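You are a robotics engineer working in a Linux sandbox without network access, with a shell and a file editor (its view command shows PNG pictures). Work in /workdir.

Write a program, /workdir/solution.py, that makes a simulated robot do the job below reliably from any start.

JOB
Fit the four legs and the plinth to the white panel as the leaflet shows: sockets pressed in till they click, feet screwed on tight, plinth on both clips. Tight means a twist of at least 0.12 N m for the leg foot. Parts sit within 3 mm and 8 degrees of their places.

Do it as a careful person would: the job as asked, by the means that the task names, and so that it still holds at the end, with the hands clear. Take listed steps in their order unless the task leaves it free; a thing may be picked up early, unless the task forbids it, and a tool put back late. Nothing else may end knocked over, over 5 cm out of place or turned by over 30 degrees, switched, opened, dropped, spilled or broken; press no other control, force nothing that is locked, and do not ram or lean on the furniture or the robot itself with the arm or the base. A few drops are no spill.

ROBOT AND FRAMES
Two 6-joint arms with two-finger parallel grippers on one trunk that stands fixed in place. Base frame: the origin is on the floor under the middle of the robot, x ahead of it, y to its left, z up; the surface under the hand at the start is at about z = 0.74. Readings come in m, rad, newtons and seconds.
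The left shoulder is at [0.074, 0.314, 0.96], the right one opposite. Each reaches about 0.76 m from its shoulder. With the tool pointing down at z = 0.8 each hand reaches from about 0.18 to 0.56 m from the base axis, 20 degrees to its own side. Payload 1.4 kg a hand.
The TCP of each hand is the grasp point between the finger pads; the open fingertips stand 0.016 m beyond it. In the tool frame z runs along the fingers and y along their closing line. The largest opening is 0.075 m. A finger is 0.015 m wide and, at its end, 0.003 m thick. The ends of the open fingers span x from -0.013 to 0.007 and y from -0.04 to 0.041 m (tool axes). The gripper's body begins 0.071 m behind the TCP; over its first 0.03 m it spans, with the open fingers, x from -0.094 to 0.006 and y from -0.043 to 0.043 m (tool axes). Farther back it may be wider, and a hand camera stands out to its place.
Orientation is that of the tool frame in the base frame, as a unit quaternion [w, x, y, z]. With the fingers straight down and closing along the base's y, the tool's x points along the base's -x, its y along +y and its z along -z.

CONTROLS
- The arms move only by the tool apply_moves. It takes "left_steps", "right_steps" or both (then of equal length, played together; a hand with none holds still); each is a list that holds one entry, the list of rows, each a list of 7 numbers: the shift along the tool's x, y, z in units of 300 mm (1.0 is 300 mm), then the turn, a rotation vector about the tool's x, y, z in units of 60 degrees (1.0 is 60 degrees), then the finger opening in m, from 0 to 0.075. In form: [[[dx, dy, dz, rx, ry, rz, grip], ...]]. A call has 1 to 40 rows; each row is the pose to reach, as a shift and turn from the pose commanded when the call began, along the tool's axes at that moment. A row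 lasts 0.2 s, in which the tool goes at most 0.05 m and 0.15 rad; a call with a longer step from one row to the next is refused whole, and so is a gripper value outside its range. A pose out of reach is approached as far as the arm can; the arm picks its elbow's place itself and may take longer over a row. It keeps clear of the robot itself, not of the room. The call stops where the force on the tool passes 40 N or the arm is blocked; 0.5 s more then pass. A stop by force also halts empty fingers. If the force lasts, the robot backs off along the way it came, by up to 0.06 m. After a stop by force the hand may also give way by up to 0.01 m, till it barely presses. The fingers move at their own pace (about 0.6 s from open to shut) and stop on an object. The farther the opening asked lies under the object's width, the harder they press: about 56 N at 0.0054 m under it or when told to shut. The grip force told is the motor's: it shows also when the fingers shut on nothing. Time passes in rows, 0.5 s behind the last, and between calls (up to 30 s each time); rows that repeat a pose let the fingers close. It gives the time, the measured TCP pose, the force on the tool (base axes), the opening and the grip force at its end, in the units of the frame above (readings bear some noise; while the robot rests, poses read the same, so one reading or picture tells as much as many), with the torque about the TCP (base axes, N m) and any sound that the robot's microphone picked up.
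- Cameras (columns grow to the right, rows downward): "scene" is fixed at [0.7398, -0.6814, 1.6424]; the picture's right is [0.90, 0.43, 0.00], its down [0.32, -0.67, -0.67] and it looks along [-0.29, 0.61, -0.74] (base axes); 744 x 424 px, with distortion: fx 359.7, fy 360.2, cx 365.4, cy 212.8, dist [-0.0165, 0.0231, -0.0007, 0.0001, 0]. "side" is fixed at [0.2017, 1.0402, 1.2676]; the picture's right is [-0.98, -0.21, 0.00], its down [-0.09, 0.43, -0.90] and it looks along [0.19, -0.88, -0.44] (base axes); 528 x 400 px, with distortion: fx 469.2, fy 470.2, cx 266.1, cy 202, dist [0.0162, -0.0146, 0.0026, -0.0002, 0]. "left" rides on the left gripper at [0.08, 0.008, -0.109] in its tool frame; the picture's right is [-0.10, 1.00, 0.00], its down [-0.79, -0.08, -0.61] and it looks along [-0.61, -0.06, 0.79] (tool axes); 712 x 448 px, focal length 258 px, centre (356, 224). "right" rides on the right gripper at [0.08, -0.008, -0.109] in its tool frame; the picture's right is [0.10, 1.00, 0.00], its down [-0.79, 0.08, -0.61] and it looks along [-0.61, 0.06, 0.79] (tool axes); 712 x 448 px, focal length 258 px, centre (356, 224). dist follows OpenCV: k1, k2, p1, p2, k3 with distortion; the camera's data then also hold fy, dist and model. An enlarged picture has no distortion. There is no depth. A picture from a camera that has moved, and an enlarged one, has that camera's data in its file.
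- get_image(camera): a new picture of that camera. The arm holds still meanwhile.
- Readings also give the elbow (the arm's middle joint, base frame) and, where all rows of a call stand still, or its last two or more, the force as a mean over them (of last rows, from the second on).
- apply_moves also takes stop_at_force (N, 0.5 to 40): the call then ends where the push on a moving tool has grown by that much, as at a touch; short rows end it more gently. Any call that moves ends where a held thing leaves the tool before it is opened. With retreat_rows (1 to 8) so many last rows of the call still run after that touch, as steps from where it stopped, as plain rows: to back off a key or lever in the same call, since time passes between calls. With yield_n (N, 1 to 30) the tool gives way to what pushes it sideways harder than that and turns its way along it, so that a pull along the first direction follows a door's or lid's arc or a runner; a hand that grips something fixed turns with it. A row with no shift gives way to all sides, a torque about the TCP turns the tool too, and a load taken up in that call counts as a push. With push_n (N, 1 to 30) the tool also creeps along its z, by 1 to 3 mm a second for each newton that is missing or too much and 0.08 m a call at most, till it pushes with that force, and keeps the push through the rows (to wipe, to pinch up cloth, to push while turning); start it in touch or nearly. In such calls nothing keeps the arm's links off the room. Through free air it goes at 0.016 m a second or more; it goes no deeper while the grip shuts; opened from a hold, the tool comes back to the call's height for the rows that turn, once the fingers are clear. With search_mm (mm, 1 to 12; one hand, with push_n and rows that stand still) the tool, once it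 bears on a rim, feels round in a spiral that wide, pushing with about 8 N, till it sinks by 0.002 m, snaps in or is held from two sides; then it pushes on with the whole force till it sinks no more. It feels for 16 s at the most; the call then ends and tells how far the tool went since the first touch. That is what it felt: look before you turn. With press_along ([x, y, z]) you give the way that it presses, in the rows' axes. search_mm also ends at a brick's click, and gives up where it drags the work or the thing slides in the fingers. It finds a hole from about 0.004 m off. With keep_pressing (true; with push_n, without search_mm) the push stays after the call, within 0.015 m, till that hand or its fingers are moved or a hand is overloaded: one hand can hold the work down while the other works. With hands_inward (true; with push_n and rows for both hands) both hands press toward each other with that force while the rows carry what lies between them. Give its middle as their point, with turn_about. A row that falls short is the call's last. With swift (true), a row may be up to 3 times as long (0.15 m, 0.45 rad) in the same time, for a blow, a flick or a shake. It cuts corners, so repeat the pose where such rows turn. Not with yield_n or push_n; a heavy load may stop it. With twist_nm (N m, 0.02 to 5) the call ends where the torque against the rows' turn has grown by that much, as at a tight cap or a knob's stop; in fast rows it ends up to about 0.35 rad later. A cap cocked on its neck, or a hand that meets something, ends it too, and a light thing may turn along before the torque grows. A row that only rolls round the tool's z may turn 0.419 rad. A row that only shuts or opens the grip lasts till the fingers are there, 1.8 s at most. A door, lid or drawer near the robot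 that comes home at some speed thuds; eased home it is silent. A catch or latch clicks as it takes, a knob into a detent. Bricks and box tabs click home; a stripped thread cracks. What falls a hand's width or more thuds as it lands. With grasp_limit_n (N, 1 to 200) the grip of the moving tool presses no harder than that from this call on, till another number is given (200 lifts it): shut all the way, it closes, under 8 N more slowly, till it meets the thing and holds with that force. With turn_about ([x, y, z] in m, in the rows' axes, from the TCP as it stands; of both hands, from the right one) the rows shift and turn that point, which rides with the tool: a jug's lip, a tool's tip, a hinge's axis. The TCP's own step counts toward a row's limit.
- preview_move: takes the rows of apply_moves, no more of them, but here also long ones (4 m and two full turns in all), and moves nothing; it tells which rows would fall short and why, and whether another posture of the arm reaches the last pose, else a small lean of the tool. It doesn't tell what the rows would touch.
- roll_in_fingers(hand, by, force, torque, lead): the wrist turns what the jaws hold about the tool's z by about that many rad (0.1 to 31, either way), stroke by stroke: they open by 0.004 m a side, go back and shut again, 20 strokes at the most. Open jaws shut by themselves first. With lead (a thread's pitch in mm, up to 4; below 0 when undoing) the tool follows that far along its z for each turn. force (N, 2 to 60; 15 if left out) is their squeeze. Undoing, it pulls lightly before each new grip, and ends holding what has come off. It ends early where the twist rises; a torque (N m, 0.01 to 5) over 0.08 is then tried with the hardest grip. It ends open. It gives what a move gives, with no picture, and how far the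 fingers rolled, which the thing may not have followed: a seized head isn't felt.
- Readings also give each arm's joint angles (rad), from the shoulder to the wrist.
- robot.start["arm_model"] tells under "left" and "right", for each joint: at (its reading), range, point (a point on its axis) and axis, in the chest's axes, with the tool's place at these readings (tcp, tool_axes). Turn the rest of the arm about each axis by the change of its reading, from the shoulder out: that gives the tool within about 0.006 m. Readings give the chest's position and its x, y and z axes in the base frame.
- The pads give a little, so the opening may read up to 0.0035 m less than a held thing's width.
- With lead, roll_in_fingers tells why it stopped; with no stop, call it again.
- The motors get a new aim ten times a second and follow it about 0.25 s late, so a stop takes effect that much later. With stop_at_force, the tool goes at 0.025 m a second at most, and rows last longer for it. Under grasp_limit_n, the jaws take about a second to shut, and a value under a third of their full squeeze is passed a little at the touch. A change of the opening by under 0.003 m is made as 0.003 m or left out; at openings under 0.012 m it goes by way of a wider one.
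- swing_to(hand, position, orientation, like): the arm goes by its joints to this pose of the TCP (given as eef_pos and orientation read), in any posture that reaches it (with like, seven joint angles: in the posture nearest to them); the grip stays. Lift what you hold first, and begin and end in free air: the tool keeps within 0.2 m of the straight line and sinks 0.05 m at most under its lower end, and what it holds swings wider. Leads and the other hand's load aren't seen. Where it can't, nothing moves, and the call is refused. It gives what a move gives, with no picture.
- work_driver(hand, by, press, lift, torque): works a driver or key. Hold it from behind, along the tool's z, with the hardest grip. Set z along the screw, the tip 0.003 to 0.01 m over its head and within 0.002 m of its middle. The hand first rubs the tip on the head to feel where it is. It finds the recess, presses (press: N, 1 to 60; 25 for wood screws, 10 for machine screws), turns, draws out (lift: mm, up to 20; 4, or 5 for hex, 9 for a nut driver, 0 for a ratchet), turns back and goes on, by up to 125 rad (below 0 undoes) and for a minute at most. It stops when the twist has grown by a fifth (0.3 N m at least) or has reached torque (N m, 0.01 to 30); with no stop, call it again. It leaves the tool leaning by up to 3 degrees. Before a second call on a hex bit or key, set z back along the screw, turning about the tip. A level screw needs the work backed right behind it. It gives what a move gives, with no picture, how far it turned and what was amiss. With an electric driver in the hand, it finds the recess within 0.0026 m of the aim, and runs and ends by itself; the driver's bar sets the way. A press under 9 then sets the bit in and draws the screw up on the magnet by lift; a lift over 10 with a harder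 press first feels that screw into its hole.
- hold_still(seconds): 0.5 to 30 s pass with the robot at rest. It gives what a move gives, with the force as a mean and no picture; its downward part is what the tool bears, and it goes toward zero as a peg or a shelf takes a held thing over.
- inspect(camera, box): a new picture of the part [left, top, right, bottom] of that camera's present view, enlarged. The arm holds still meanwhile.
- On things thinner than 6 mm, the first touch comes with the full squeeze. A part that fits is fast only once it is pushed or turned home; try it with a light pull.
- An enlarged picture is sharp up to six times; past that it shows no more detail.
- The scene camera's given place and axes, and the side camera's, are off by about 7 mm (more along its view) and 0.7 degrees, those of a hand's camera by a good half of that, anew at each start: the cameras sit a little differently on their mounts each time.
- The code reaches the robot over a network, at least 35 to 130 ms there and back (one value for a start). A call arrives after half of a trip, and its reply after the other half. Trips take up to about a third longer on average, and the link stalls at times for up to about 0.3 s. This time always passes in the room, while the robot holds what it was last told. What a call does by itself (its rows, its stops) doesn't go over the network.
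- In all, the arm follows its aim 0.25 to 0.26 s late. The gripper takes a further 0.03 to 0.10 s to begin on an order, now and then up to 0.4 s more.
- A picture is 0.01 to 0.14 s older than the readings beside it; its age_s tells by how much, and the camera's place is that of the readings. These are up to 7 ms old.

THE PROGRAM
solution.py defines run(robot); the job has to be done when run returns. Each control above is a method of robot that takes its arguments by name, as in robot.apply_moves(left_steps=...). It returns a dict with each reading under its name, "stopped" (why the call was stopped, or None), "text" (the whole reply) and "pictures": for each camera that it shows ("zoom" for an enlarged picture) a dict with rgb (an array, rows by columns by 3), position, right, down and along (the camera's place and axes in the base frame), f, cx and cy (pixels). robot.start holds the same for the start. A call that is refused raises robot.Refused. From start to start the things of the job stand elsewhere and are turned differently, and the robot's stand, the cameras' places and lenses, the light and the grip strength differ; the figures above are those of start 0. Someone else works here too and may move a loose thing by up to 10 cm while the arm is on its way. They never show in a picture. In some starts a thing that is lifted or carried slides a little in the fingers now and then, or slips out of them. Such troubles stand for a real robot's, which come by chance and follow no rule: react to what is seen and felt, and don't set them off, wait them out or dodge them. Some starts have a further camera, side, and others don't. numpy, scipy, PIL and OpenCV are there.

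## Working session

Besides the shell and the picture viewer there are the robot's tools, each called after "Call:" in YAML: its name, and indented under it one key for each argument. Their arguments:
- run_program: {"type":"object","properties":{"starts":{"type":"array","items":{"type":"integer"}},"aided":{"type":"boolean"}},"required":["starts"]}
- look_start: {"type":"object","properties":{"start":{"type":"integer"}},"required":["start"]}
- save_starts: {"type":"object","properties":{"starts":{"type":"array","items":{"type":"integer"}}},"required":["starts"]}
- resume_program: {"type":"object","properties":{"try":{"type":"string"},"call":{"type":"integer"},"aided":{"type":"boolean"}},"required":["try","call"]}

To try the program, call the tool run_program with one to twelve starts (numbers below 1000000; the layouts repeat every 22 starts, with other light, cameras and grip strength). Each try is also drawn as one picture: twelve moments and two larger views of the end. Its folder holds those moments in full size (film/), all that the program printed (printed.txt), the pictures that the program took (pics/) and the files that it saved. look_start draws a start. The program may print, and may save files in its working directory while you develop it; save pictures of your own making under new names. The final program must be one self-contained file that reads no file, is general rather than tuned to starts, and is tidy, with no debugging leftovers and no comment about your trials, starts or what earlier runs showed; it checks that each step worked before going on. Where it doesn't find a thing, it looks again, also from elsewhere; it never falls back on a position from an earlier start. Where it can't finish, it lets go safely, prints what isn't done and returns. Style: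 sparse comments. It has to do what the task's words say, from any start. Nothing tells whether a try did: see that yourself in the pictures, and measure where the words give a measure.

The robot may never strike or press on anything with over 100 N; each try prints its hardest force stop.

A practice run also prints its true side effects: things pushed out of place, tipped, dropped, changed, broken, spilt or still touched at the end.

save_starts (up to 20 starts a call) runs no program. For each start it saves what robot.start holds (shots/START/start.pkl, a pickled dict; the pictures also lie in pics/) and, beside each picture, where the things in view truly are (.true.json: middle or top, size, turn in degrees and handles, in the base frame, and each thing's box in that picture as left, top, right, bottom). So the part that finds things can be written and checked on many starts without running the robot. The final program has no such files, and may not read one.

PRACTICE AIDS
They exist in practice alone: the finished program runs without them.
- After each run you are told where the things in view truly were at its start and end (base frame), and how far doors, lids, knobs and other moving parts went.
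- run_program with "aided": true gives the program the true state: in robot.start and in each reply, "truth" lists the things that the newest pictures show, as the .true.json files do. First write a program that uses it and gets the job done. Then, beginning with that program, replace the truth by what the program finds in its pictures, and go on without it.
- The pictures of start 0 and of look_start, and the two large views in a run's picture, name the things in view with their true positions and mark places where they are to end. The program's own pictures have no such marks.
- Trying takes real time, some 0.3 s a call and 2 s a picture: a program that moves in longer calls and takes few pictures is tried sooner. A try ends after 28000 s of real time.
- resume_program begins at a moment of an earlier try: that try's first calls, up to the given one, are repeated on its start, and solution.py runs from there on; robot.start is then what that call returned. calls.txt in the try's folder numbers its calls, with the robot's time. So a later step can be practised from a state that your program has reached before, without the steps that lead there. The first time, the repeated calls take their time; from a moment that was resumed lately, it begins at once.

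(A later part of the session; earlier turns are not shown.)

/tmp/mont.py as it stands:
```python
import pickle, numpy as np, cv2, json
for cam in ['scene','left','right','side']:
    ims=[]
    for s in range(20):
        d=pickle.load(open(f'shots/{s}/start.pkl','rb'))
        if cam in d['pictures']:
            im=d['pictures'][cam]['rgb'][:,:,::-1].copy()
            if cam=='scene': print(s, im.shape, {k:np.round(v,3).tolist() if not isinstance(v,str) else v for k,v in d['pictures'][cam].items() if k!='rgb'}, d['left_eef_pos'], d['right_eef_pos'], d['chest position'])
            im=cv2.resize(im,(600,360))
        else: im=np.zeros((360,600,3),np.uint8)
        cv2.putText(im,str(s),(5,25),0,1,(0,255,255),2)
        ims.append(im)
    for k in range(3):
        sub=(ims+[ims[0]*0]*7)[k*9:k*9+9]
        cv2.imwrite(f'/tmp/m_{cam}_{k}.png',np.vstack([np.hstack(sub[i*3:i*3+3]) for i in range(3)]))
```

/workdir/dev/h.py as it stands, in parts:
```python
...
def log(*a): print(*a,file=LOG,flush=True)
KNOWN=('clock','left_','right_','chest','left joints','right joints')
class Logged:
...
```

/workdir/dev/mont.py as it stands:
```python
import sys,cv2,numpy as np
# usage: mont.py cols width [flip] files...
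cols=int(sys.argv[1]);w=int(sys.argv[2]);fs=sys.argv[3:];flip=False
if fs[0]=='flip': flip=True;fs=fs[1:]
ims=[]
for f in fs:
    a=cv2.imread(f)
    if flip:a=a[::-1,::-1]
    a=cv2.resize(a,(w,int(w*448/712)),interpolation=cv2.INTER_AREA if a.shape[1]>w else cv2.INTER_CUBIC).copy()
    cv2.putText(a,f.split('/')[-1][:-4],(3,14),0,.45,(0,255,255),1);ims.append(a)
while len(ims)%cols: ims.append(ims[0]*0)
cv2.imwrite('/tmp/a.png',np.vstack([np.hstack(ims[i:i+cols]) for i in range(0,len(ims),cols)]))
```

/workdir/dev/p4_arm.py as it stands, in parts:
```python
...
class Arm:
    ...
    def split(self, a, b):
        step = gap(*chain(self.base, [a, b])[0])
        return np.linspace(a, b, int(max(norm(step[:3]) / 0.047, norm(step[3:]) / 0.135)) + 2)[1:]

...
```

```bash
cd /workdir && sed -n '/#####/,$p' runs/045_start11/log.txt | grep -v -E 'apply_moves  stops so far: [0-9]+$|^trim|^seated' | sed -n '24,200p' | cut -c1-200 | head -90
```

```text
grasp miss [ 0.   1.4  4.4  3.6 -4.2 -2.1] width 0.0419 0.043000000000000003
  press 4 [-1.7  2.3  1.1] [-1.3 -2.3  6.9]
  press 9 [-1.8  1.4 -0.4] [ 4.7  1.7 10.4]
  press 14 [-2.7  1.4 -2.2] [ 5.9  2.7 15.3]
  press 18 [-5.   0.8 -4.7] [ 5.4  2.2 18.6]
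  press 22 [-5.7 -0.1 -6.5] [-3.9 -2.6 23.2]
  press 26 [-6.8  0.5 -8.4] [ 6.   2.3 27.6]
  #166 t238 apply_moves  stops so far: 2 | stopped in row 3 (right hand): the arm was blocked; the commanded pose is now the measured one
!!!!! the arm can't press there
  #168 t240 swing_to {'hand': 'right'} stops so far: 2
panel 0.77 1059 [ 0.   0.4 -1.  -0.4  0.2  0.7]
stock [('tube', 0.84, [0.497, 0.537, 0.801], 1), ('tube', 0.9, [0.492, 0.449, 0.801], 1), ('tube', 0.83, [0.423, 0.523, 0.801], 0), ('tube', 0.79, [0.316, 0.493, 0.8], 1), ('socket', 0.75, [0.513, 0.2
== checkpoint 216 stock
##### fit_socket (65, -100) t275 t301
relook socket 0.59 122 [-0.2 -0.9 -0.1 -0.   0.3 -0. ]
grasp miss [-0.7  0.2  0.3  0.1  3.   1.9] width 0.041 0.043000000000000003
  press 4 [-0.2  0.8 -2.8] [7.1 4.5 7.2]
  press 9 [-1.1  1.  -4.6] [ 6.8  3.3 11. ]
  press 14 [-1.3  0.5 -6.3] [ 6.2  4.5 16.2]
  press 18 [-3.  -0.4 -8.1] [ 1.3  3.3 19.1]
  press 22 [ -5.2  -0.6 -10.8] [-2.1 -0.9 24.1]
  press 26 [ -5.4  -0.9 -12.6] [ 5.9  6.6 29.1]
  #228 t333 apply_moves  stops so far: 3 | stopped in row 3 (right hand): the arm was blocked; the commanded pose is now the measured one
!!!!! the arm can't press there
  #230 t335 swing_to {'hand': 'right'} stops so far: 3
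panel 0.77 1102 [-0.1 -0.5 -0.8 -0.7  0.3 -0.6]
stock [('tube', 0.79, [0.422, 0.524, 0.802], 1), ('tube', 0.85, [0.498, 0.537, 0.8], 1), ('tube', 0.92, [0.317, 0.492, 0.801], 0), ('tube', 0.84, [0.491, 0.449, 0.801], 1), ('socket', 0.76, [0.303, 0.
== checkpoint 278 stock
##### fit_socket (65, -100) t373 t401
relook socket 0.69 154 [ 1.   1.   0.4  1.2  1.  -0.1]
grasp miss [ 1.8 -0.7  1.   0.8 -1.  -1.5] width 0.0416 0.043000000000000003
  press 4 [-0.1  0.7 -1.5] [13.   5.9  6.9]
  press 9 [-1.1 -0.  -3.8] [-5.3 -2.5 10.5]
  press 14 [-1.4 -0.1 -5.6] [-0.1  0.5 16.4]
  press 18 [-3.9 -0.5 -8.1] [ 6.6  3.4 19.4]
  press 22 [-4.4 -1.5 -9.9] [ 2.9  2.1 23.6]
  press 26 [ -6.5  -1.9 -14. ] [-2.3 -1.5 27.1]
  #291 t435 apply_moves  stops so far: 4 | stopped in row 3 (right hand): the arm was blocked; the commanded pose is now the measured one
!!!!! the arm can't press there
  #293 t436 swing_to {'hand': 'right'} stops so far: 4
panel 0.73 1057 [ 0.3 -1.  -0.7  0.1 -1.   1.4]
stock [('tube', 0.87, [0.318, 0.493, 0.801], 1), ('tube', 0.82, [0.492, 0.449, 0.801], 1), ('tube', 0.82, [0.422, 0.523, 0.802], 1), ('socket', 0.76, [0.303, 0.277, 0.759], 16), ('socket', 0.76, [0.30
== checkpoint 342 stock
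##### fit_socket (65, -100) t474 t501
relook socket 0.61 123 [-0.8  0.4 -0.5 -0.5 -0.1  0. ]
grasp miss [-1.  -0.5  1.9  2.7 -0.4 -2.1] width 0.0416 0.043000000000000003
  press 4 [-0.4  1.1 -1.8] [11.4  5.6  6.1]
  press 9 [-1.2  0.3 -3.9] [ 2.5  1.5 10.6]
  press 14 [-2.3  1.  -5.6] [ 2.1  1.2 16.3]
  press 18 [-3.7 -1.1 -8.4] [ 3.1  3.  19.4]
  press 22 [ -5.1  -0.9 -10.3] [ 2.9  1.6 24. ]
  #353 t534 apply_moves  stops so far: 5 | stopped in row 3 (right hand): the arm was blocked; the commanded pose is now the measured one
!!!!! the arm can't press there
  #355 t536 swing_to {'hand': 'right'} stops so far: 5
panel 0.78 1104 [ 0.5  0.5 -1.   0.  -0.4  1.5]
stock [('tube', 0.93, [0.492, 0.449, 0.801], 1), ('tube', 0.82, [0.497, 0.537, 0.801], 1), ('tube', 0.84, [0.423, 0.523, 0.801], 1), ('socket', 0.77, [0.513, 0.267, 0.755], 1), ('tube', 0.66, [0.316, 
== checkpoint 403 stock
##### fit_socket (65, -100) t571 t597
relook socket 0.65 132 [ 0.6  0.4  0.2 -1.1  1.5  0. ]
grasp miss [-1.6 -2.1 -1.5 -2.6  5.8 -1.9] width 0.0413 0.043000000000000003
  press 4 [ 0.  -0.9 -5.3] [-2.8 -1.3  7. ]
  press 9 [-0.1 -0.5 -6.7] [ 8.   3.5 11.8]
  press 14 [-1.1 -0.4 -8.5] [ 7.4  3.7 16.1]
  press 18 [ -2.1  -0.5 -10.1] [ 3.7  0.7 20.2]
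  press 22 [ -3.8  -2.6 -12.7] [ 2.6  1.9 24.4]
  press 26 [ -5.8  -3.7 -17.1] [-0.2 -0.2 26.5]
  #416 t626 apply_moves  stops so far: 6 | stopped in row 3 (right hand): the arm was blocked; the commanded pose is now the measured one
!!!!! the arm can't press there
  #418 t628 swing_to {'hand': 'right'} stops so far: 6
panel 0.76 1087 [ 0.2 -0.1 -1.  -0.1  0.1  1.4]
stock [('tube', 0.79, [0.422, 0.524, 0.802], 1), ('tube', 0.83, [0.492, 0.449, 0.802], 1), ('tube', 0.91, [0.317, 0.492, 0.8], 1), ('tube', 0.83, [0.498, 0.537, 0.8], 1), ('socket', 0.73, [0.303, 0.27
== checkpoint 467 stock
##### fit_socket (65, -100) t666 t694
relook socket 0.67 152 [ 0.4 -2.5  0.6  2.8 -2.  -0.1]
grasp miss [ -8.   -4.7  23.  -24.9  24.3   9.3] width 0.0 0.043000000000000003
!!!!! the fingers missed the socket
  #477 t731 apply_moves  heard: pop | stops so far: 6
```

View /workdir/runs/045_start11/film.png

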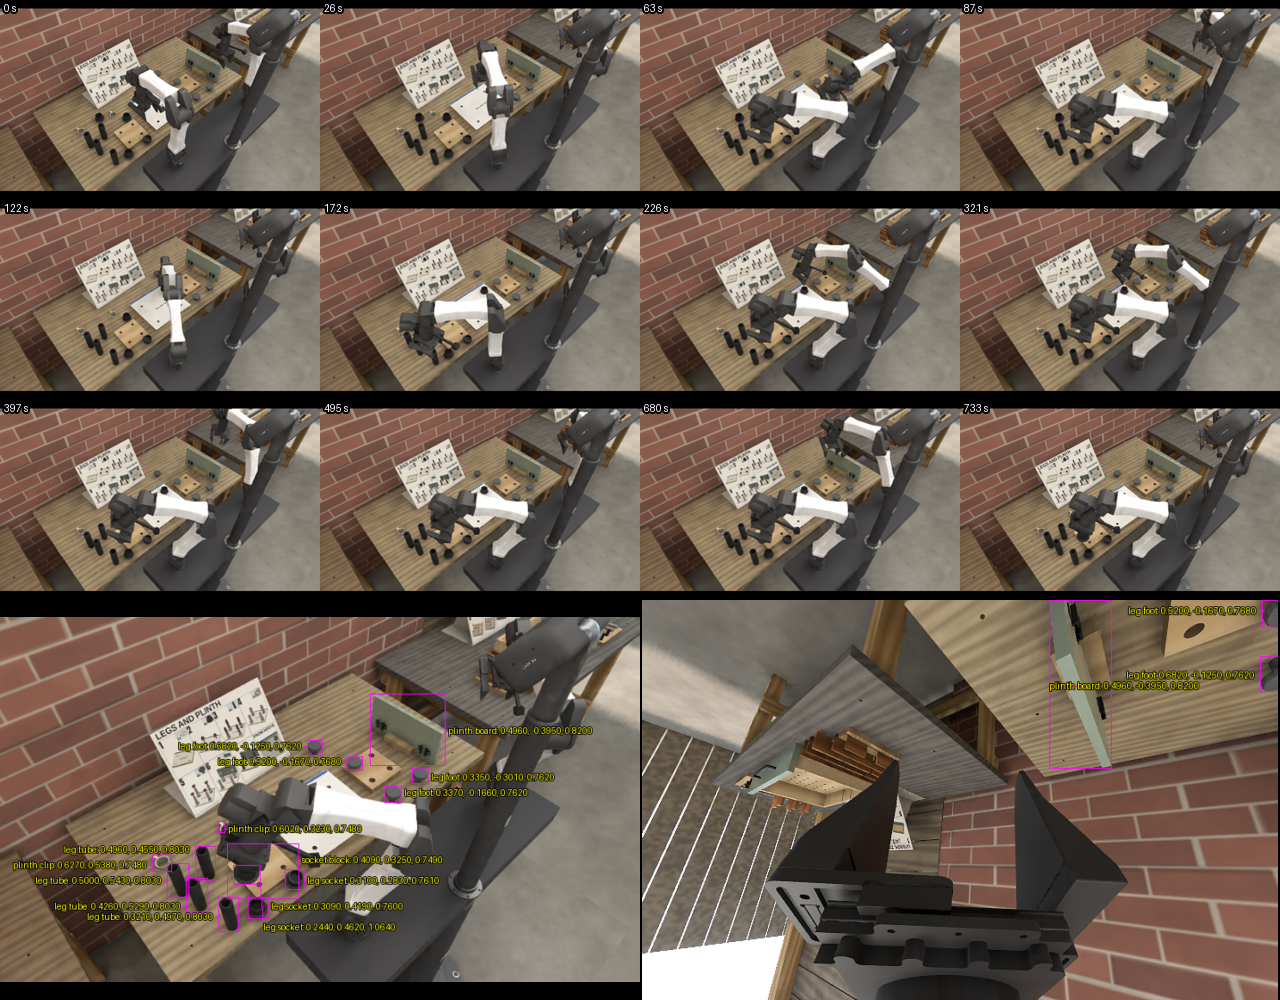

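```bash
cd /workdir && for s in 2 5 8 11; do echo "--- $s"; grep -E -B1 'heard: snap' runs/045_start$s/log.txt | grep press | tr '\n' ';' | cut -c1-400; echo; grep -E 'heard|stopped|REFUSED' runs/045_start$s/log.txt | grep -v 'heard: snap' | cut -c1-200 | head -12; done; tail -16 runs/045_start11/calls.txt | cut -c1-250; ls runs/045_start11/v*jpg | tail -3
```

```text
--- 2
  press 14 [-1.3  1.4 -1.3] [-2.2 -1.  14.5];  press 14 [-1.6  0.  -0. ] [ 1.5 -0.6 16.3];  press 14 [-2.   0.3  0.2] [-1.   0.9 15.5];  press 26 [ 0.5 -0.7 -2.2] [ 1.6  0.1 26.9];

--- 5
  press 18 [-0.7 -3.7 -1.3] [-1.5  0.3 18.8];  press 14 [0.4 0.2 0.8] [ 2.8 -1.9 16.4];  press 14 [ 1.3 -0.5  0.2] [ 0.9 -1.7 15. ];  press 14 [-0.8 -0.7  1.4] [-0.4 -0.2 16.9];

--- 8
  press 18 [-2.  -1.  -1.7] [ 1.7  1.1 20.6];  press 14 [-1.4  0.9 -1. ] [ 2.2 -1.5 14.1];  press 14 [-2.3  1.9 -1.8] [ 1.8 -2.3 14.8];  press 18 [ 0.2 -1.1 -2. ] [ 0.5 -0.2 19.5];

  #122 t168 apply_moves  stops so far: 1, the hardest at 40 N | stopped in row 1 (left hand): the force on the tool passed its limit at 40 N (the readings are from after the stop); the commanded pose 
--- 11
  press 14 [-3.1  1.3 -1.7] [ 4.1 -1.7 15.9];

  #166 t238 apply_moves  stops so far: 2 | stopped in row 3 (right hand): the arm was blocked; the commanded pose is now the measured one
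  #228 t333 apply_moves  stops so far: 3 | stopped in row 3 (right hand): the arm was blocked; the commanded pose is now the measured one
  #291 t435 apply_moves  stops so far: 4 | stopped in row 3 (right hand): the arm was blocked; the commanded pose is now the measured one
  #353 t534 apply_moves  stops so far: 5 | stopped in row 3 (right hand): the arm was blocked; the commanded pose is now the measured one
  #416 t626 apply_moves  stops so far: 6 | stopped in row 3 (right hand): the arm was blocked; the commanded pose is now the measured one
  #477 t731 apply_moves  heard: pop | stops so far: 6
464 690.3 s get_image
465 692.3 s apply_moves
466 692.3 s get_image
467 694.3 s apply_moves
468 711.6 s apply_moves
469 711.6 s inspect
470 713.1 s apply_moves
471 714.6 s apply_moves
472 716.4 s apply_moves
473 722.2 s apply_moves
474 723.7 s apply_moves
475 725.2 s apply_moves
476 726.2 s apply_moves
477 731.1 s apply_moves
478 732.0 s apply_moves
479 733.0 s apply_moves
runs/045_start11/v009_relook.jpg
runs/045_start11/v010_relook.jpg
runs/045_start11/v011_relook.jpg
```

```bash
cd /workdir && for s in 2 5 8; do echo "--- $s"; grep -v -E 'apply_moves  stops so far: [0-9]+$|^trim|^seated' runs/045_start$s/log.txt | grep -B7 -E '^!!!!!' | cut -c1-170 | head -70; done
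```

```text
--- 2
  #861 t1460 apply_moves {'grasp_limit_n': 200} 
== checkpoint 870 tighten
##### tighten (65, 100) t1468 t1477
tightening left 2.14 holder tilt 54 turner tilt 56
relook tube 0.66 42 [-2.2 -3.1  0.   0.5  0.5 -0. ]
grasp miss [-1.9  1.5 -4.7  9.   6.5 -0.9] width 0.0331 0.034
relook foot 0.74 23 [-4.7  2.7  1.2 -1.6 -5.4  0. ]
!!!!! the foot is not where it was
--
stock [] [ 0.4458 -0.4335  0.8189]
== checkpoint 931 stock
##### tighten (65, 100) t1537 t1565
tightening left 2.10 holder tilt 54 turner tilt 72
relook tube 0.77 54 [-2.9 -1.4 -0.  -0.5 -6.2  0.1]
grasp miss [-2.1 -0.3 -2.5  3.6  6.8  2.9] width 0.0331 0.034
relook foot 0.45 24 [ 2.5 -3.1  0.9 -0.1  0.5  0. ]
!!!!! the foot is not where it was
--
  twist 0.65 0.64 14 15.3 [3.9 3.8 3.2]
  twist 0.82 0.91 14 14.6 [0.9 2.  2.1]
  #1010 t1716 apply_moves {'grasp_limit_n': 200} 
== checkpoint 1019 tighten
##### tighten (-95, -100) t1732 t1724
tightening right 2.41 holder tilt 46 turner tilt 40
relook tube 0.35 29 [-2.9 -2.2 -0.1 -2.8  3.3 -0.1]
!!!!! the tube is not where it was
--- 5
relook tube 0.86 137 [-3.6 -0.1  2.5 -1.5 12.1  0.2]
grasp miss [ 1.8 -0.2  1.5  2.1 -9.   1.3] width 0.0329 0.034
hold 0.92 156 [ 1.7  1.5  0.5 -2.3 -0.2 19.6]
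hold 0.96 182 [  1.6   1.6   0.5  -6.8 -14.1  15.2]
hold 0.91 131 [-0.1  0.2 -1.8 -0.5  4.5  3.3]
hold 0.90 130 [ 0.1  0.3 -2.9 -1.8 26.5  4.8]
seat socket 1.00 19 [ 0.4  0.2 -0.   0.   0.   0. ]
!!!!! the place for the tube is not to be seen
--
measure clip 0.73 159 [ -1.4   0.1  -0.8 -16.6  -5.    7.2]
clip off 1.19025096986012
== checkpoint 505 fit_clip
##### fit_foot (65, -100) t713 t654
plan foot value 3.18 right [ 0.3449 -0.3361  0.7614] lean 1 tilt 35 None
relook foot 0.69 103 [-1.6  1.2  2.9  7.2  5.2 -0.1]
grasp miss [-0.1  0.1 -1.6  2.7  9.7  4.5] width 0.0 0.051000000000000004
!!!!! the fingers missed the foot
panel 0.98 873 [ 0.2  0.5 -0.1  0.   1.3  1.7]
stock [('foot', 0.87, [0.686, -0.219, 0.761], 2), ('foot', 0.83, [0.325, -0.241, 0.762], 0), ('foot', 0.76, [0.53, -0.309, 0.768], 2), ('foot', 0.64, [0.374, -0.435, 0.75
== checkpoint 560 stock
##### fit_foot (65, -100) t761 t787
plan foot value 3.06 right [ 0.6863 -0.2195  0.7607] lean 2 tilt 40 None
relook foot 0.62 93 [-0.9  2.   3.   1.3 28.8  0.6]
grasp miss [-3.6 -1.4 -6.7 -4.4 21.3  1.4] width 0.0 0.051000000000000004
!!!!! the fingers missed the foot
--
  #1164 t2034 apply_moves {'grasp_limit_n': 200} 
== checkpoint 1172 tighten
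##### tighten (-95, 100) t2052 t2042
tightening left 2.37 holder tilt 46 turner tilt 64
relook tube 0.63 56 [-1.6 -0.6 -0.   4.4  6.4 -0.1]
grasp miss [ 1.3  1.1  0.9  3.1 -3.8  0.5] width 0.0327 0.034
relook foot 0.41 16 [-0.6 -1.1 -1.6  2.   0.8 -0. ]
!!!!! the foot is not where it was
--
== checkpoint 1264 tighten
##### fit_plinth None t2217 t2208
draw -inf -> 2.12 ('left', (-95, -100), array([-0.06,  0.04,  0.  ]), array([-0.0385,  0.018 ,  0.    ,  0.    ,  0.    , -0.211 ]))
relook tube 0.96 85 [ 0.9 -1.4  0.8 -1.3  2.4 -0. ]
grasp miss [ 0.5  0.6  1.1 -3.5 -2.2  0.5] width 0.0325 0.034
  drawn 1.5 [-53.1283  40.7377   1.4449] [ 2.8 -2.1 -0.4]
  drawn 2.2 [-53.7953  40.4169   1.5186] [ 3.9 -2.6 -0.1]
!!!!! the left arm finds no free way
!!!!! the left arm finds no free way
!!!!! the left arm finds no free way
!!!!! the left arm finds no free way
!!!!! the left arm finds no free way
!!!!! the left arm finds no free way
!!!!! the left arm finds no free way
--- 8
  #221 t294 apply_moves  stops so far: 1, the hardest at 40 N
hold 0.91 126 [-4.5 -0.1 -0.9 -0.7 -4.3  7.4]
hold 0.91 124 [-4.5 -0.  -1.6 -2.5  7.7  8.4]
  #223 t300 apply_moves  stops so far: 1, the hardest at 40 N
hold 0.94 150 [-0.1  0.2  1.5 -0.4 -4.   5.7]
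hold 0.93 149 [ -0.3   0.2   1.8  -1.9 -18.3   5.5]
seat socket 0.00 0 [0. 0. 0. 0. 0. 0.]
!!!!! the place for the tube is not to be seen
--
  #443 t605 apply_moves  stops so far: 1, the hardest at 40 N
  #444 t606 apply_moves  stops so far: 1, the hardest at 40 N
hold 0.58 114 [ 0.3  0.  -2.5 -0.1  5.7  1.1]
hold 0.57 148 [ 7.2 -0.   3.7  0.4 63.7 -1.6]
seat socket 0.53 43 [ 1.3 -0.1  0.1  0.6  1.3  0. ]
  #446 t608 apply_moves  stops so far: 1, the hardest at 40 N
seat socket 0.30 43 [ 1.9 -2.9  0.4 -0.1  1.8  0. ]
!!!!! the place for the tube is not to be seen
--
  #964 t1586 apply_moves  stops so far: 1, the hardest at 40 N
  #965 t1588 apply_moves  stops so far: 1, the hardest at 40 N
set down [ 6.4268 -3.5732 11.741 ]
  #966 t1589 apply_moves  stops so far: 1, the hardest at 40 N
  #967 t1590 apply_moves  stops so far: 1, the hardest at 40 N
  #968 t1592 apply_moves  stops so far: 1, the hardest at 40 N
relook foot 0.18 23 [  1.5  -3.6   0.4 -28.1 -13.3 -39.2]
!!!!! the foot is not where it was
--
  #1162 t1976 apply_moves  stops so far: 1, the hardest at 40 N
  #1163 t1978 apply_moves  stops so far: 1, the hardest at 40 N
  #1164 t1979 apply_moves  stops so far: 1, the hardest at 40 N
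grasp miss [-1.7  0.3 -5.3  7.6 13.2  3.2] width 0.0326 0.034
  #1165 t1983 apply_moves  stops so far: 1, the hardest at 40 N
  #1166 t1984 apply_moves  stops so far: 1, the hardest at 40 N
relook foot 0.64 20 [-2.8  0.4  0.3 -0.4 -2.2 -0. ]
!!!!! the foot is not where it was
--
  #1253 t2133 apply_moves  stops so far: 1, the hardest at 40 N
  #1254 t2135 apply_moves  stops so far: 1, the hardest at 40 N
  #1255 t2137 apply_moves  stops so far: 1, the hardest at 40 N
grasp miss [ 5.2 -3.1  1.5 -7.3 -8.5 -2.8] width 0.0328 0.034
  #1256 t2141 apply_moves  stops so far: 1, the hardest at 40 N
  #1257 t2142 apply_moves  stops so far: 1, the hardest at 40 N
relook foot 0.36 30 [ 0.4  3.8  0.4 -0.2 -0.4  0. ]
!!!!! the foot is not where it was
--
  #1344 t2296 apply_moves  stops so far: 1, the hardest at 40 N
  #1345 t2297 apply_moves  stops so far: 1, the hardest at 40 N
  #1346 t2298 apply_moves  stops so far: 1, the hardest at 40 N
grasp miss [ 0.6  0.6  0.5  6.3 -7.4 -1.5] width 0.0323 0.034
  #1347 t2302 apply_moves  stops so far: 1, the hardest at 40 N
  #1348 t2305 apply_moves  stops so far: 1, the hardest at 40 N
relook foot 0.33 17 [ 1.7 -1.6 -0.5  0.6  1.1 -0. ]
!!!!! the foot is not where it was
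```

```bash
cd /workdir && sed -i "s/KNOWN=('clock',/KNOWN=('stops so far','clock',/" dev/h.py && cat > dev/L <<'E'
#!/bin/bash
# dev/L run : the log without noise
grep -v -E 'apply_moves  stops so far: [0-9]+(, the hardest at [0-9]+ N)?$|^trim|^seated' /workdir/runs/$1/log.txt
E
chmod +x dev/L; cat > dev/vidx.py <<'E'
"""python3 vidx.py run: which pictures come just before each fault"""
import sys,os,glob
run='/workdir/runs/'+sys.argv[1]
n=0;pics=sorted(glob.glob(run+'/v*.jpg'))
holds=0
for l in open(run+'/log.txt'):
    if l.startswith('relook') or l.startswith('seat '): n+=1
    elif l.startswith('hold'):
        holds+=1
        if holds%2==0: n+=1
    elif l.startswith('  anchor'):
        w=l.split()
        if float(w[1])>0.4 and int(w[2])>40: n+=1
    elif l.startswith('!!!!!'): print(os.path.basename(pics[n-1]),l.strip()[:80])
E
for s in 2 5 8 11; do echo $s; python3 dev/vidx.py 045_start$s; done; dev/L 045_start8 | sed -n '/#122/,+0p;' | cut -c1-300; dev/L 045_start8 | grep -B8 -A8 '#122 ' | cut -c1-170
```

```text
2
v096_relook.jpg !!!!! the foot is not where it was
v098_relook.jpg !!!!! the foot is not where it was
v101_relook.jpg !!!!! the tube is not where it was
5
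v046_seat.jpg !!!!! the place for the tube is not to be seen
v077_relook.jpg !!!!! the fingers missed the foot
v078_relook.jpg !!!!! the fingers missed the foot
v114_relook.jpg !!!!! the foot is not where it was
v117_relook.jpg !!!!! the left arm finds no free way
v117_relook.jpg !!!!! the left arm finds no free way
v117_relook.jpg !!!!! the left arm finds no free way
v117_relook.jpg !!!!! the left arm finds no free way
v117_relook.jpg !!!!! the left arm finds no free way
v117_relook.jpg !!!!! the left arm finds no free way
v117_relook.jpg !!!!! the left arm finds no free way
8
v028_seat.jpg !!!!! the place for the tube is not to be seen
v055_seat.jpg !!!!! the place for the tube is not to be seen
v104_relook.jpg !!!!! the foot is not where it was
v114_relook.jpg !!!!! the foot is not where it was
v118_relook.jpg !!!!! the foot is not where it was
v122_relook.jpg !!!!! the foot is not where it was
11
v005_seat.jpg !!!!! the arm can't press there
v006_relook.jpg !!!!! the arm can't press there
v007_relook.jpg !!!!! the arm can't press there
v008_relook.jpg !!!!! the arm can't press there
v009_relook.jpg !!!!! the arm can't press there
v010_relook.jpg !!!!! the arm can't press there
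v011_relook.jpg !!!!! the fingers missed the socket
  #122 t168 apply_moves  stops so far: 1, the hardest at 40 N | stopped in row 1 (left hand): the force on the tool passed its limit at 40 N (the readings are from after the stop); the commanded pose is now the measured one
  press 18 [-2.  -1.  -1.7] [ 1.7  1.1 20.6]
  #110 t151 apply_moves  heard: snap
  press 22 [-3.1  1.  -5.8] [-0.6 -0.8 23.3]
relook socket 0.72 161 [-0.8  0.2  0.6 -2.  -6.1  0. ]
== checkpoint 116 fit_socket
##### fit_socket (65, 100) t51 t158
plan socket value 3.65 left [0.3223 0.3159 0.7609] lean 28 tilt 20 None
relook socket 0.79 146 [ 0.3 -1.9 -0.2  7.4 -3.4  2.7]
  #122 t168 apply_moves  stops so far: 1, the hardest at 40 N | stopped in row 1 (left hand): the force on the tool passed its limit at 40 N (the readings are from after 
grasp miss [-0.7  0.7 -0.6 -1.2  3.4 -3.3] width 0.0416 0.043000000000000003
  #123 t169 swing_to {'hand': 'left'} stops so far: 1, the hardest at 40 N
hold 0.79 163 [  0.2  -0.5  -0.8  -3.2 -10.8  13. ]
hold 0.78 160 [  0.1  -0.5  -0.7  -6.  -12.7   6.4]
hold 0.74 196 [-0.2 -0.   0.3  0.3 -2.2 -0.7]
hold 0.74 196 [-0.3 -0.   0.3  0.4 -2.7 -0.3]
seat panel 0.96 226 [-0.1  0.  -0.4  0.7  0.2 -0.6]
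seat panel 0.96 160 [-0.  -0.3 -0.3  0.7  0.4 -0.5]
```

```bash
cd /workdir/runs && python3 ../dev/mont.py 3 620 045_start2/v096_relook.jpg 045_start2/v098_relook.jpg 045_start2/v101_relook.jpg 045_start5/v046_seat.jpg 045_start8/v028_seat.jpg 045_start8/v055_seat.jpg 045_start8/v104_relook.jpg 045_start8/v118_relook.jpg 045_start11/v011_relook.jpg 045_start5/v077_relook.jpg 045_start5/v078_relook.jpg 045_start5/v114_relook.jpg
```

```text
(no output)
```

View /tmp/a.png

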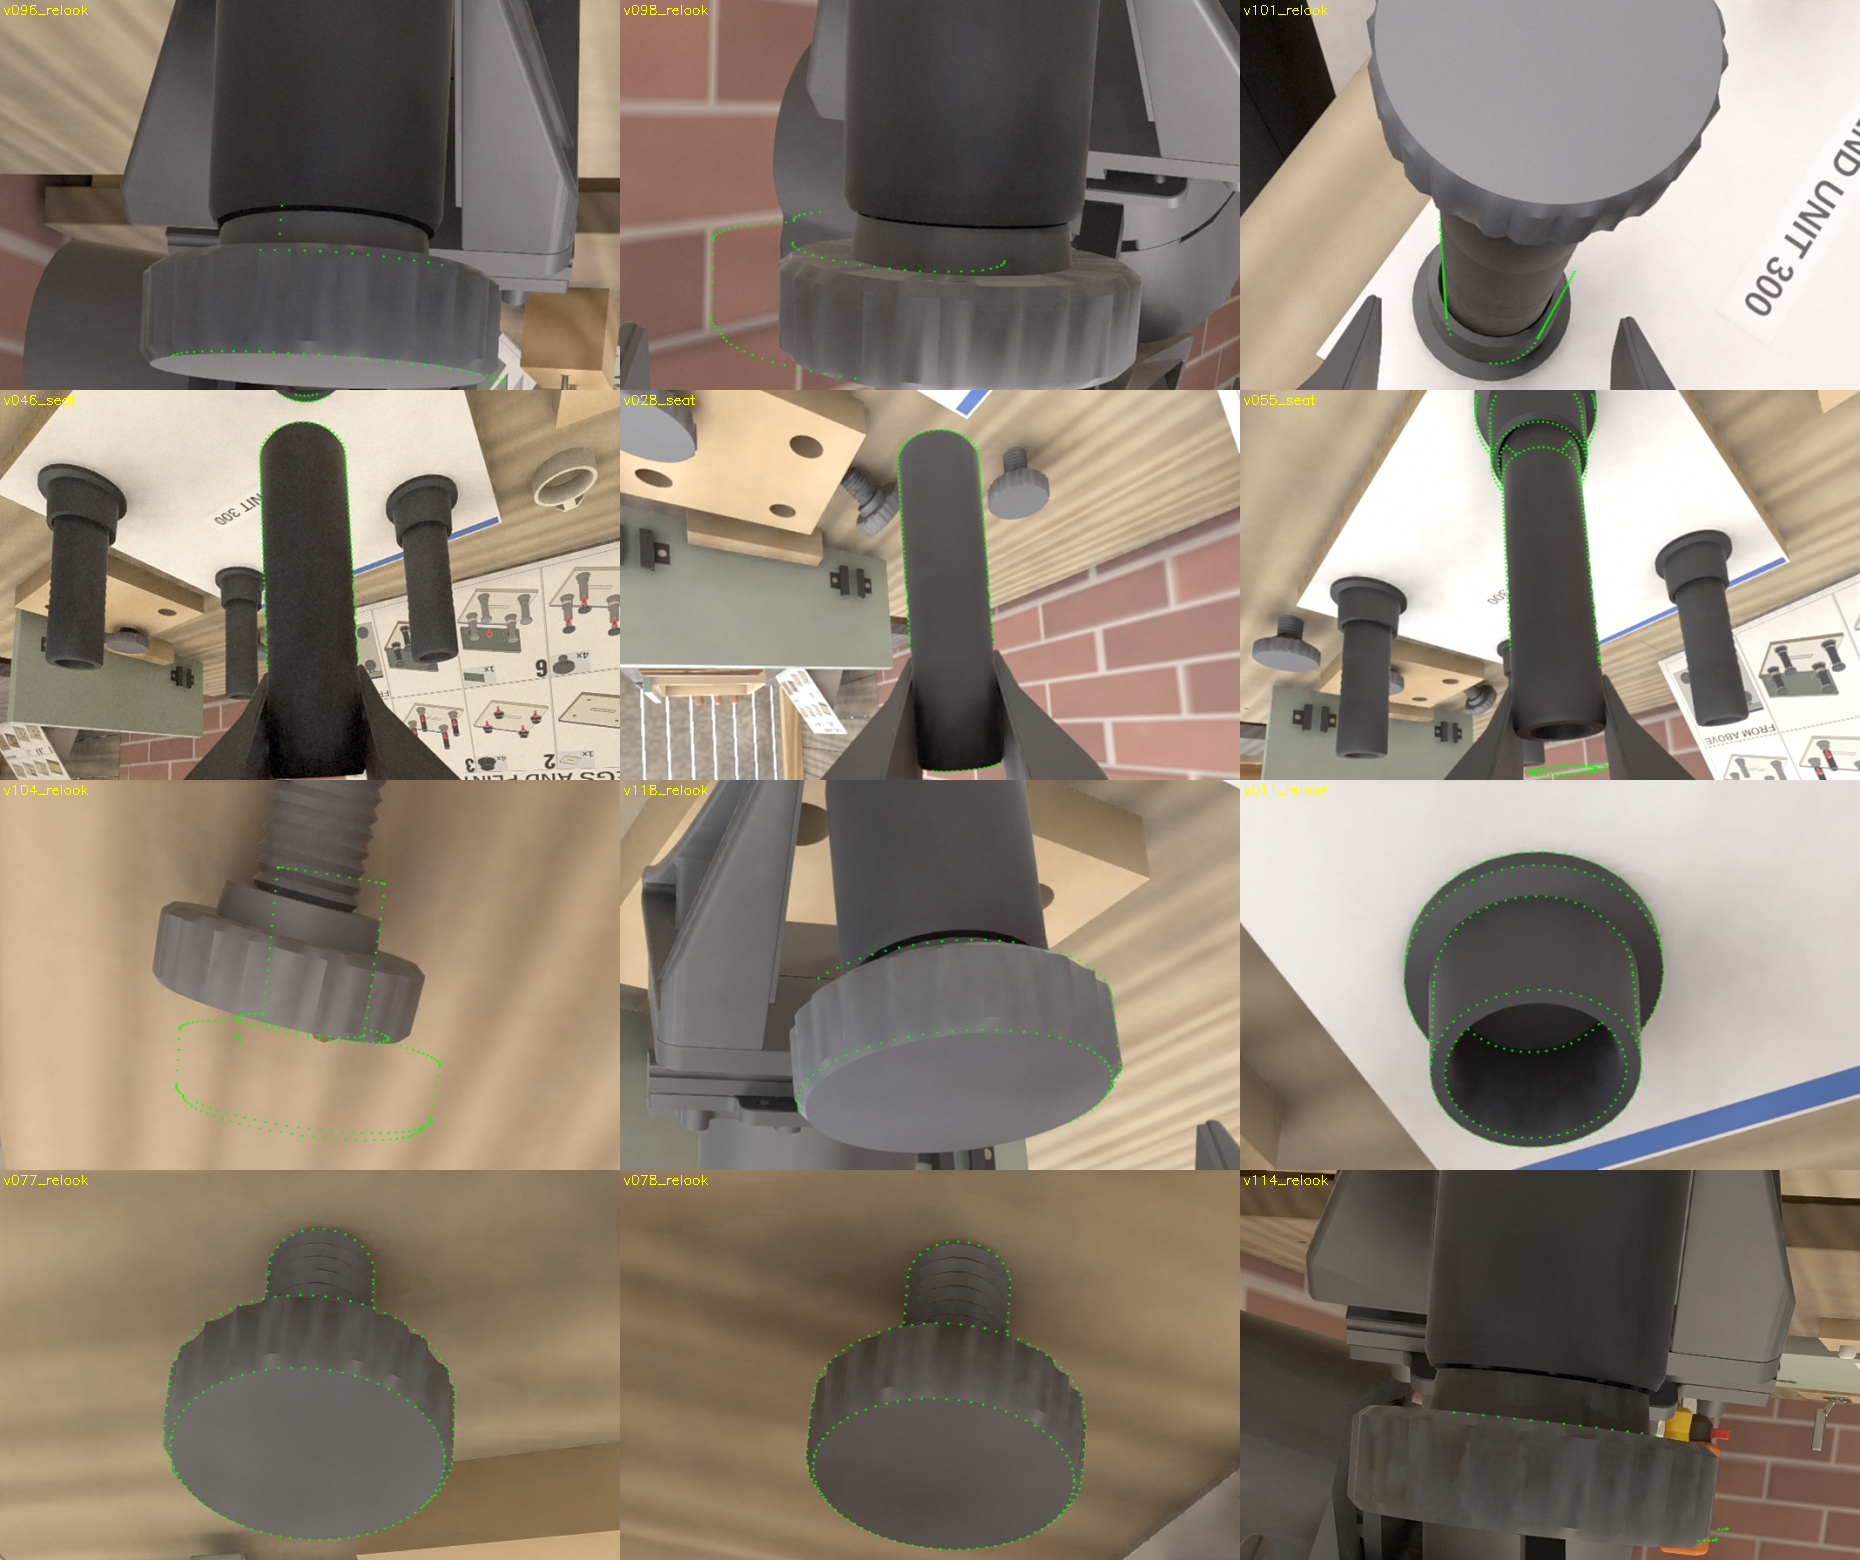

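```bash
cd /workdir && dev/L 045_start5 | sed -n '/##### fit_foot (65, -100) t761/,/stroke/p' | cut -c1-260 | head -24; cat dev/p3_vision.py
```

```text
##### fit_foot (65, -100) t761 t787
plan foot value 3.06 right [ 0.6863 -0.2195  0.7607] lean 2 tilt 40 None
relook foot 0.62 93 [-0.9  2.   3.   1.3 28.8  0.6]
grasp miss [-3.6 -1.4 -6.7 -4.4 21.3  1.4] width 0.0 0.051000000000000004
!!!!! the fingers missed the foot
panel 0.97 860 [-0.3 -0.1 -0.3 -0.5  1.5 -0.2]
stock [('foot', 0.8, [0.324, -0.24, 0.763], 0), ('foot', 0.71, [0.378, -0.436, 0.757], 62), ('foot', 0.7, [0.685, -0.22, 0.761], 1), ('foot', 0.67, [0.528, -0.308, 0.768], 1)] [ 0.5778 -0.3922  0.823 ]
== checkpoint 613 stock
##### fit_foot (65, -100) t849 t878
plan foot value 3.04 right [ 0.3243 -0.2404  0.7631] lean 0 tilt 35 None
relook foot 0.69 100 [-1.3 -1.3  1.  -0.4  3.4 -0.1]
grasp miss [ 0.6  0.2 -1.   2.9  4.5 -1.6] width 0.051 0.051000000000000004
hold 0.76 109 [ 0.7 -0.1  0.3  0.3 -5.7 -1.3]
hold 0.79 113 [ 0.6 -0.1  0.4  0.5 -8.5 -0.4]
hold 0.82 117 [-0.2  0.   0.4  0.1 -5.6 -0.5]
hold 0.82 117 [-0.3  0.   0.5 -0.2 -6.7  0.2]
seat tube 0.90 154 [  4.7   0.8   0.5 -12.2   9.1  -0.1]
  poke [-0.4  1.1 -2.4]
  drag [  2.4   0.6 -11.6] [ 7.3  2.6 -0.1]
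  sink [  3.6   1.8 -12.6] [8.7 4.9 5.2]
  rests [ 0.3  1.7 11.1] [-8.2 -3.6 -2.5]
relook foot 0.46 72 [ 0.9  1.6 -0.  -1.4 -1.4 -0. ]
run in right tilt 32 span 60 3.50
relook foot 0.66 86 [ 1.7  0.2  0.7 -0.2 -2.9  0.1]

# ---------------------------------------------------------------- pictures and model fitting

class View:
    """A picture, its camera's pose, and the bodies of the robot that hide a part of it."""

    def __init__(self, picture, T, hidden=()):
        self.rgb, self.T, self.hidden = np.asarray(picture["rgb"]), T, list(hidden)
        self.f, self.centre = picture["f"], np.array([picture["cx"], picture["cy"]]) - PIXEL_ORIGIN
        self.size = np.array(self.rgb.shape[1::-1])

    @property
    def eye(self):
        return self.T[:3, 3]

    def covered(self, bodies):
        """The pixels in which the bodies lie."""
        mask = np.zeros(self.rgb.shape[:2], np.uint8)
        for body in bodies:
            for solid in body.solids:
                pixels, depth = self.project(apply(body.T, solid.skin(10 * MM)))
                if (depth > 0.01).sum() > 2:
                    cv2.fillConvexPoly(mask, cv2.convexHull(np.int32(8 * pixels[depth > 0.01])), 1, shift=3)
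        return mask

    def uncovered(self, bodies=()):
        return 1 - cv2.dilate(self.covered(self.hidden + list(bodies)), np.ones((5, 5), np.uint8))

    def from_above(self, image, grid):
        """The image's values on a level grid of points; zero where the picture doesn't show them."""
        corner = np.array([grid[0, 1] - grid[0, 0], grid[1, 0] - grid[0, 0], grid[0, 0] - self.eye])
        lens = np.array([[self.f, 0, self.centre[0]], [0, self.f, self.centre[1]], [0, 0, 1]])
        values = cv2.warpPerspective(image, lens @ (corner @ self.T[:3, :3]).T, grid.shape[1::-1],
                                     flags=cv2.INTER_NEAREST | cv2.WARP_INVERSE_MAP)
        x, y, z = grid[:, :1, 0] - self.eye[0], grid[:1, :, 1] - self.eye[1], grid[0, 0, 2] - self.eye[2]
        ahead = x * self.T[0, 2] + y * self.T[1, 2] + z * self.T[2, 2]
        values[(ahead < 0.03) | (x * x + y * y + z * z > 0.65 ** 2)] = 0
        return values

    def project(self, points):
        p = (np.asarray(points) - self.eye) @ self.T[:3, :3]
        return self.centre + self.f * p[..., :2] / np.maximum(p[..., 2:], 1e-3), p[..., 2]

    def rays(self, pixels):
        return unit(np.c_[(pixels - self.centre) / self.f, np.ones(len(pixels))]) @ self.T[:3, :3].T

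    def inside(self, pixels, border=1):
        return ((pixels >= border) & (pixels < self.size - 1 - border)).all(-1)

    def shows(self, points, others=()):
        """Which points lie in the picture with nothing in front of them."""
        pixels, depth = self.project(points)
        front = trace(self.eye, unit(points - self.eye), self.hidden + list(others))[0]
        return self.inside(pixels) & (depth > 0.02) & (front > norm(points - self.eye))


PIXEL_ORIGIN = 0.5


def trace(eye, rays, bodies):
    """For each ray the distance to the first body, that body's number and its expected colour."""
    depth, owner, colour = np.full(len(rays), np.inf), np.full(len(rays), -1), np.tile(WOOD, (len(rays), 1))
    for k, body in enumerate(bodies):
        to = body.middle - eye
        near = np.flatnonzero((to @ to - np.maximum(rays @ to, 0) ** 2) < body.radius ** 2 * 1.1)
        if not len(near):
            continue
        R = body.T[:3, :3]
        o, d = (eye - body.T[:3, 3]) @ R, rays[near] @ R
        for solid in body.solids:
            t, normal, light = solid.hit(o, d)
            first = t < depth[near]
            if first.any():
                up = np.clip(normal[first] @ R[2], -0.2, 1)[:, None]
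                i = near[first]
                depth[i], owner[i] = t[first], k
                colour[i] = (solid.side + up * (solid.colour - solid.side)) * light[first, None]
    return depth, owner, colour


def expected_edges(body, view, others, step, outline, vague=False):
    """The body's edge points that should show: places, pixels, normals and colour steps across them.

    With vague, a faint outline has a step of zero, which stands for any step.
    """
    local_eye = apply(inv(body.T), view.eye)
    points, tangents = (np.vstack(v) for v in zip(*(s.edges(local_eye, step) for s in body.solids)))
    points, tangents = apply(body.T, points), tangents @ body.T[:3, :3].T
    pixels, depth = view.project(points)
    keep = view.inside(pixels, 4) & (depth > 0.03)
    points, tangents, pixels, depth = points[keep], tangents[keep], pixels[keep], depth[keep]
    normals = unit(view.project(points + 1e-5 * tangents)[0] - pixels)[:, ::-1] * [1, -1]
    aside = normals * (0.12 * MM * view.f / depth)[:, None]
    bodies = [body] + list(others) + view.hidden
    far, owner, colour = trace(view.eye, view.rays(np.vstack([pixels - aside, pixels + aside])), bodies)
    far, owner, colour = far.reshape(2, -1), owner.reshape(2, -1), colour.reshape(2, -1, 3)
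    behind = far - norm(points - view.eye)
    change = np.log(colour[1] + 10) - np.log(colour[0] + 10)
    faint = vague & (norm(change) < 0.8) & (behind.max(0) > 0.008)
    change[faint] = 0
    keep = (owner == 0).any(0) & (behind > -MM).any(0) & (owner <= len(others)).all(0)
    keep &= faint | (norm(change) > (0.8 if outline else 0.3))
    return points[keep], pixels[keep], normals[keep], change[keep]


def find_edges(view, pixels, normals, change, reach):
    """How far along its normal each expected edge lies in the picture, and how plain it is there."""
    pitch = max(0.5, reach / 20)
    s = np.arange(-int(reach / pitch) - 5, int(reach / pitch) + 6) * pitch
    along = normals[:, ::-1] * [1, -1]
    profile = 0
    for side in (-1.0, 0.0, 1.0):
        at = ((pixels + side * along)[:, None] + s[:, None] * normals[:, None]).astype(np.float32)
        profile = profile + cv2.remap(view.rgb, at, None, cv2.INTER_LINEAR, borderMode=cv2.BORDER_REPLICATE) / 3.0
    level, faint = np.log(profile + 10), ~change.any(1, keepdims=True)
    steps = level[:, 6:] - level[:, :-6]
    rise = np.where(faint, norm(steps), (steps * unit(change)[:, None]).sum(2)) / np.where(faint, 0.7, norm(change)[:, None])
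    peak = (rise[:, 1:-1] >= rise[:, :-2]) & (rise[:, 1:-1] >= rise[:, 2:])
    merit = np.minimum(rise[:, 1:-1], 0.5) * peak * (1 - 0.5 * (s[4:-4] / s[-4]) ** 2)
    best, rows = merit.argmax(1), np.arange(len(pixels))
    level = (profile * unit(np.where(faint, steps[rows, best + 1], change))[:, None]).sum(2)
    slope = (level[:, 2:] - level[:, :-2])[rows[:, None], best[:, None] + np.arange(7)]
    weight = np.maximum(slope - 0.5 * slope.max(1, keepdims=True), 0) + 1e-9
    offset = s[best + 4] + (weight * np.arange(-3, 4)).sum(1) / weight.sum(1) * pitch
    return offset, merit[rows, best]


def refine(body, views, doubt, others=(), reaches=(6, 3, 1.5, 1), play=0.01, step=2.5 * MM, vague=False):
    """Fits the body's pose to its edges in the views, each of which may be off by about play (mm).

    doubt is the spread of the pose that the body has now (mm and degrees, world axes) or its 6 x 6 information.
    Returns the share of the expected edges that were found in place, their number and the fit's information.
    """
    prior, views, n = body.T.copy(), [copy.copy(view) for view in views], 2 * len(views)
    if np.ndim(doubt) == 1:
        doubt = np.diag((np.array(doubt) * np.repeat([MM, DEG], 3)) ** -2.0)
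    doubt = block_diag(doubt, np.eye(n) / (play * MM) ** 2)
    found, count, information, slid = 0.0, 0, np.zeros((6, 6)), np.zeros(n)
    sizes = [view.f / norm(body.middle - view.eye) for view in views]
    for reach in reaches:
        rows = []
        for k, view in enumerate(views):
            points, pixels, normals, change = expected_edges(body, view, others, step, reach > 4, vague)
            if len(points):
                p = (points - view.eye) @ view.T[:3, :3]
                scale = view.f / p[:, 2]
                miss, merit = find_edges(view, pixels, normals, change, max(2.0, reach * MM * np.median(scale)))
                across = np.c_[normals, -(normals * p[:, :2]).sum(1) / p[:, 2]] * scale[:, None] @ view.T[:3, :3].T
                J = np.c_[across, np.cross(points - body.T[:3, 3], across), normals * sizes[k] @ np.eye(2, n, 2 * k)]
                rows.append((J, miss, merit > 0.1, scale, (norm(change) > 0.8) | ~change.any(1)))
        if not rows:
            continue
        J, miss, plain, scale, strong = (np.concatenate(v) for v in zip(*rows))
        noise = 0.3 + 0.12 * MM * scale
        d, pull = np.zeros(6 + n), doubt @ np.r_[gap(body.T, prior), -slid]
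        for soft in (1.0, 0.7, 0.45, 0.3, 0.2, 0.2):
            width = np.maximum(noise * 1.5, soft * reach * MM * scale)
            weight = plain / (1 + ((miss - J @ d) / width) ** 2) ** 2 / (noise + width / 3) ** 2 / 4
            information = J.T @ (J * weight[:, None])
            d = np.linalg.solve(information + doubt, J.T @ (weight * miss) + pull)
        body.T, slid = nudged(body.T, d[:3], d[3:6]), slid + d[6:]
        for view, size, shift in zip(views, sizes, d[6:].reshape(-1, 2)):
            view.centre = view.centre + size * shift
        agree = plain & (abs(miss - J @ d) < 2.2 * noise)
        count, weight = int(agree.sum()), np.where(strong, 1, 0.15)
        found = agree @ weight / weight.sum()
    return found, count, information[:6, :6]


def hinged(body, frame, spreads):
    """Information on the body's pose from spreads (mm, degrees) along and about a frame's axes."""
    lever = block_diag(frame[:3, :3].T, frame[:3, :3].T)
    lever[:3, 3:] = frame[:3, :3].T @ np.cross(frame[:3, 3] - body.T[:3, 3], np.eye(3))
    return lever.T @ np.diag((np.array(spreads) * np.repeat([MM, DEG], 3)) ** -2.0) @ lever
```

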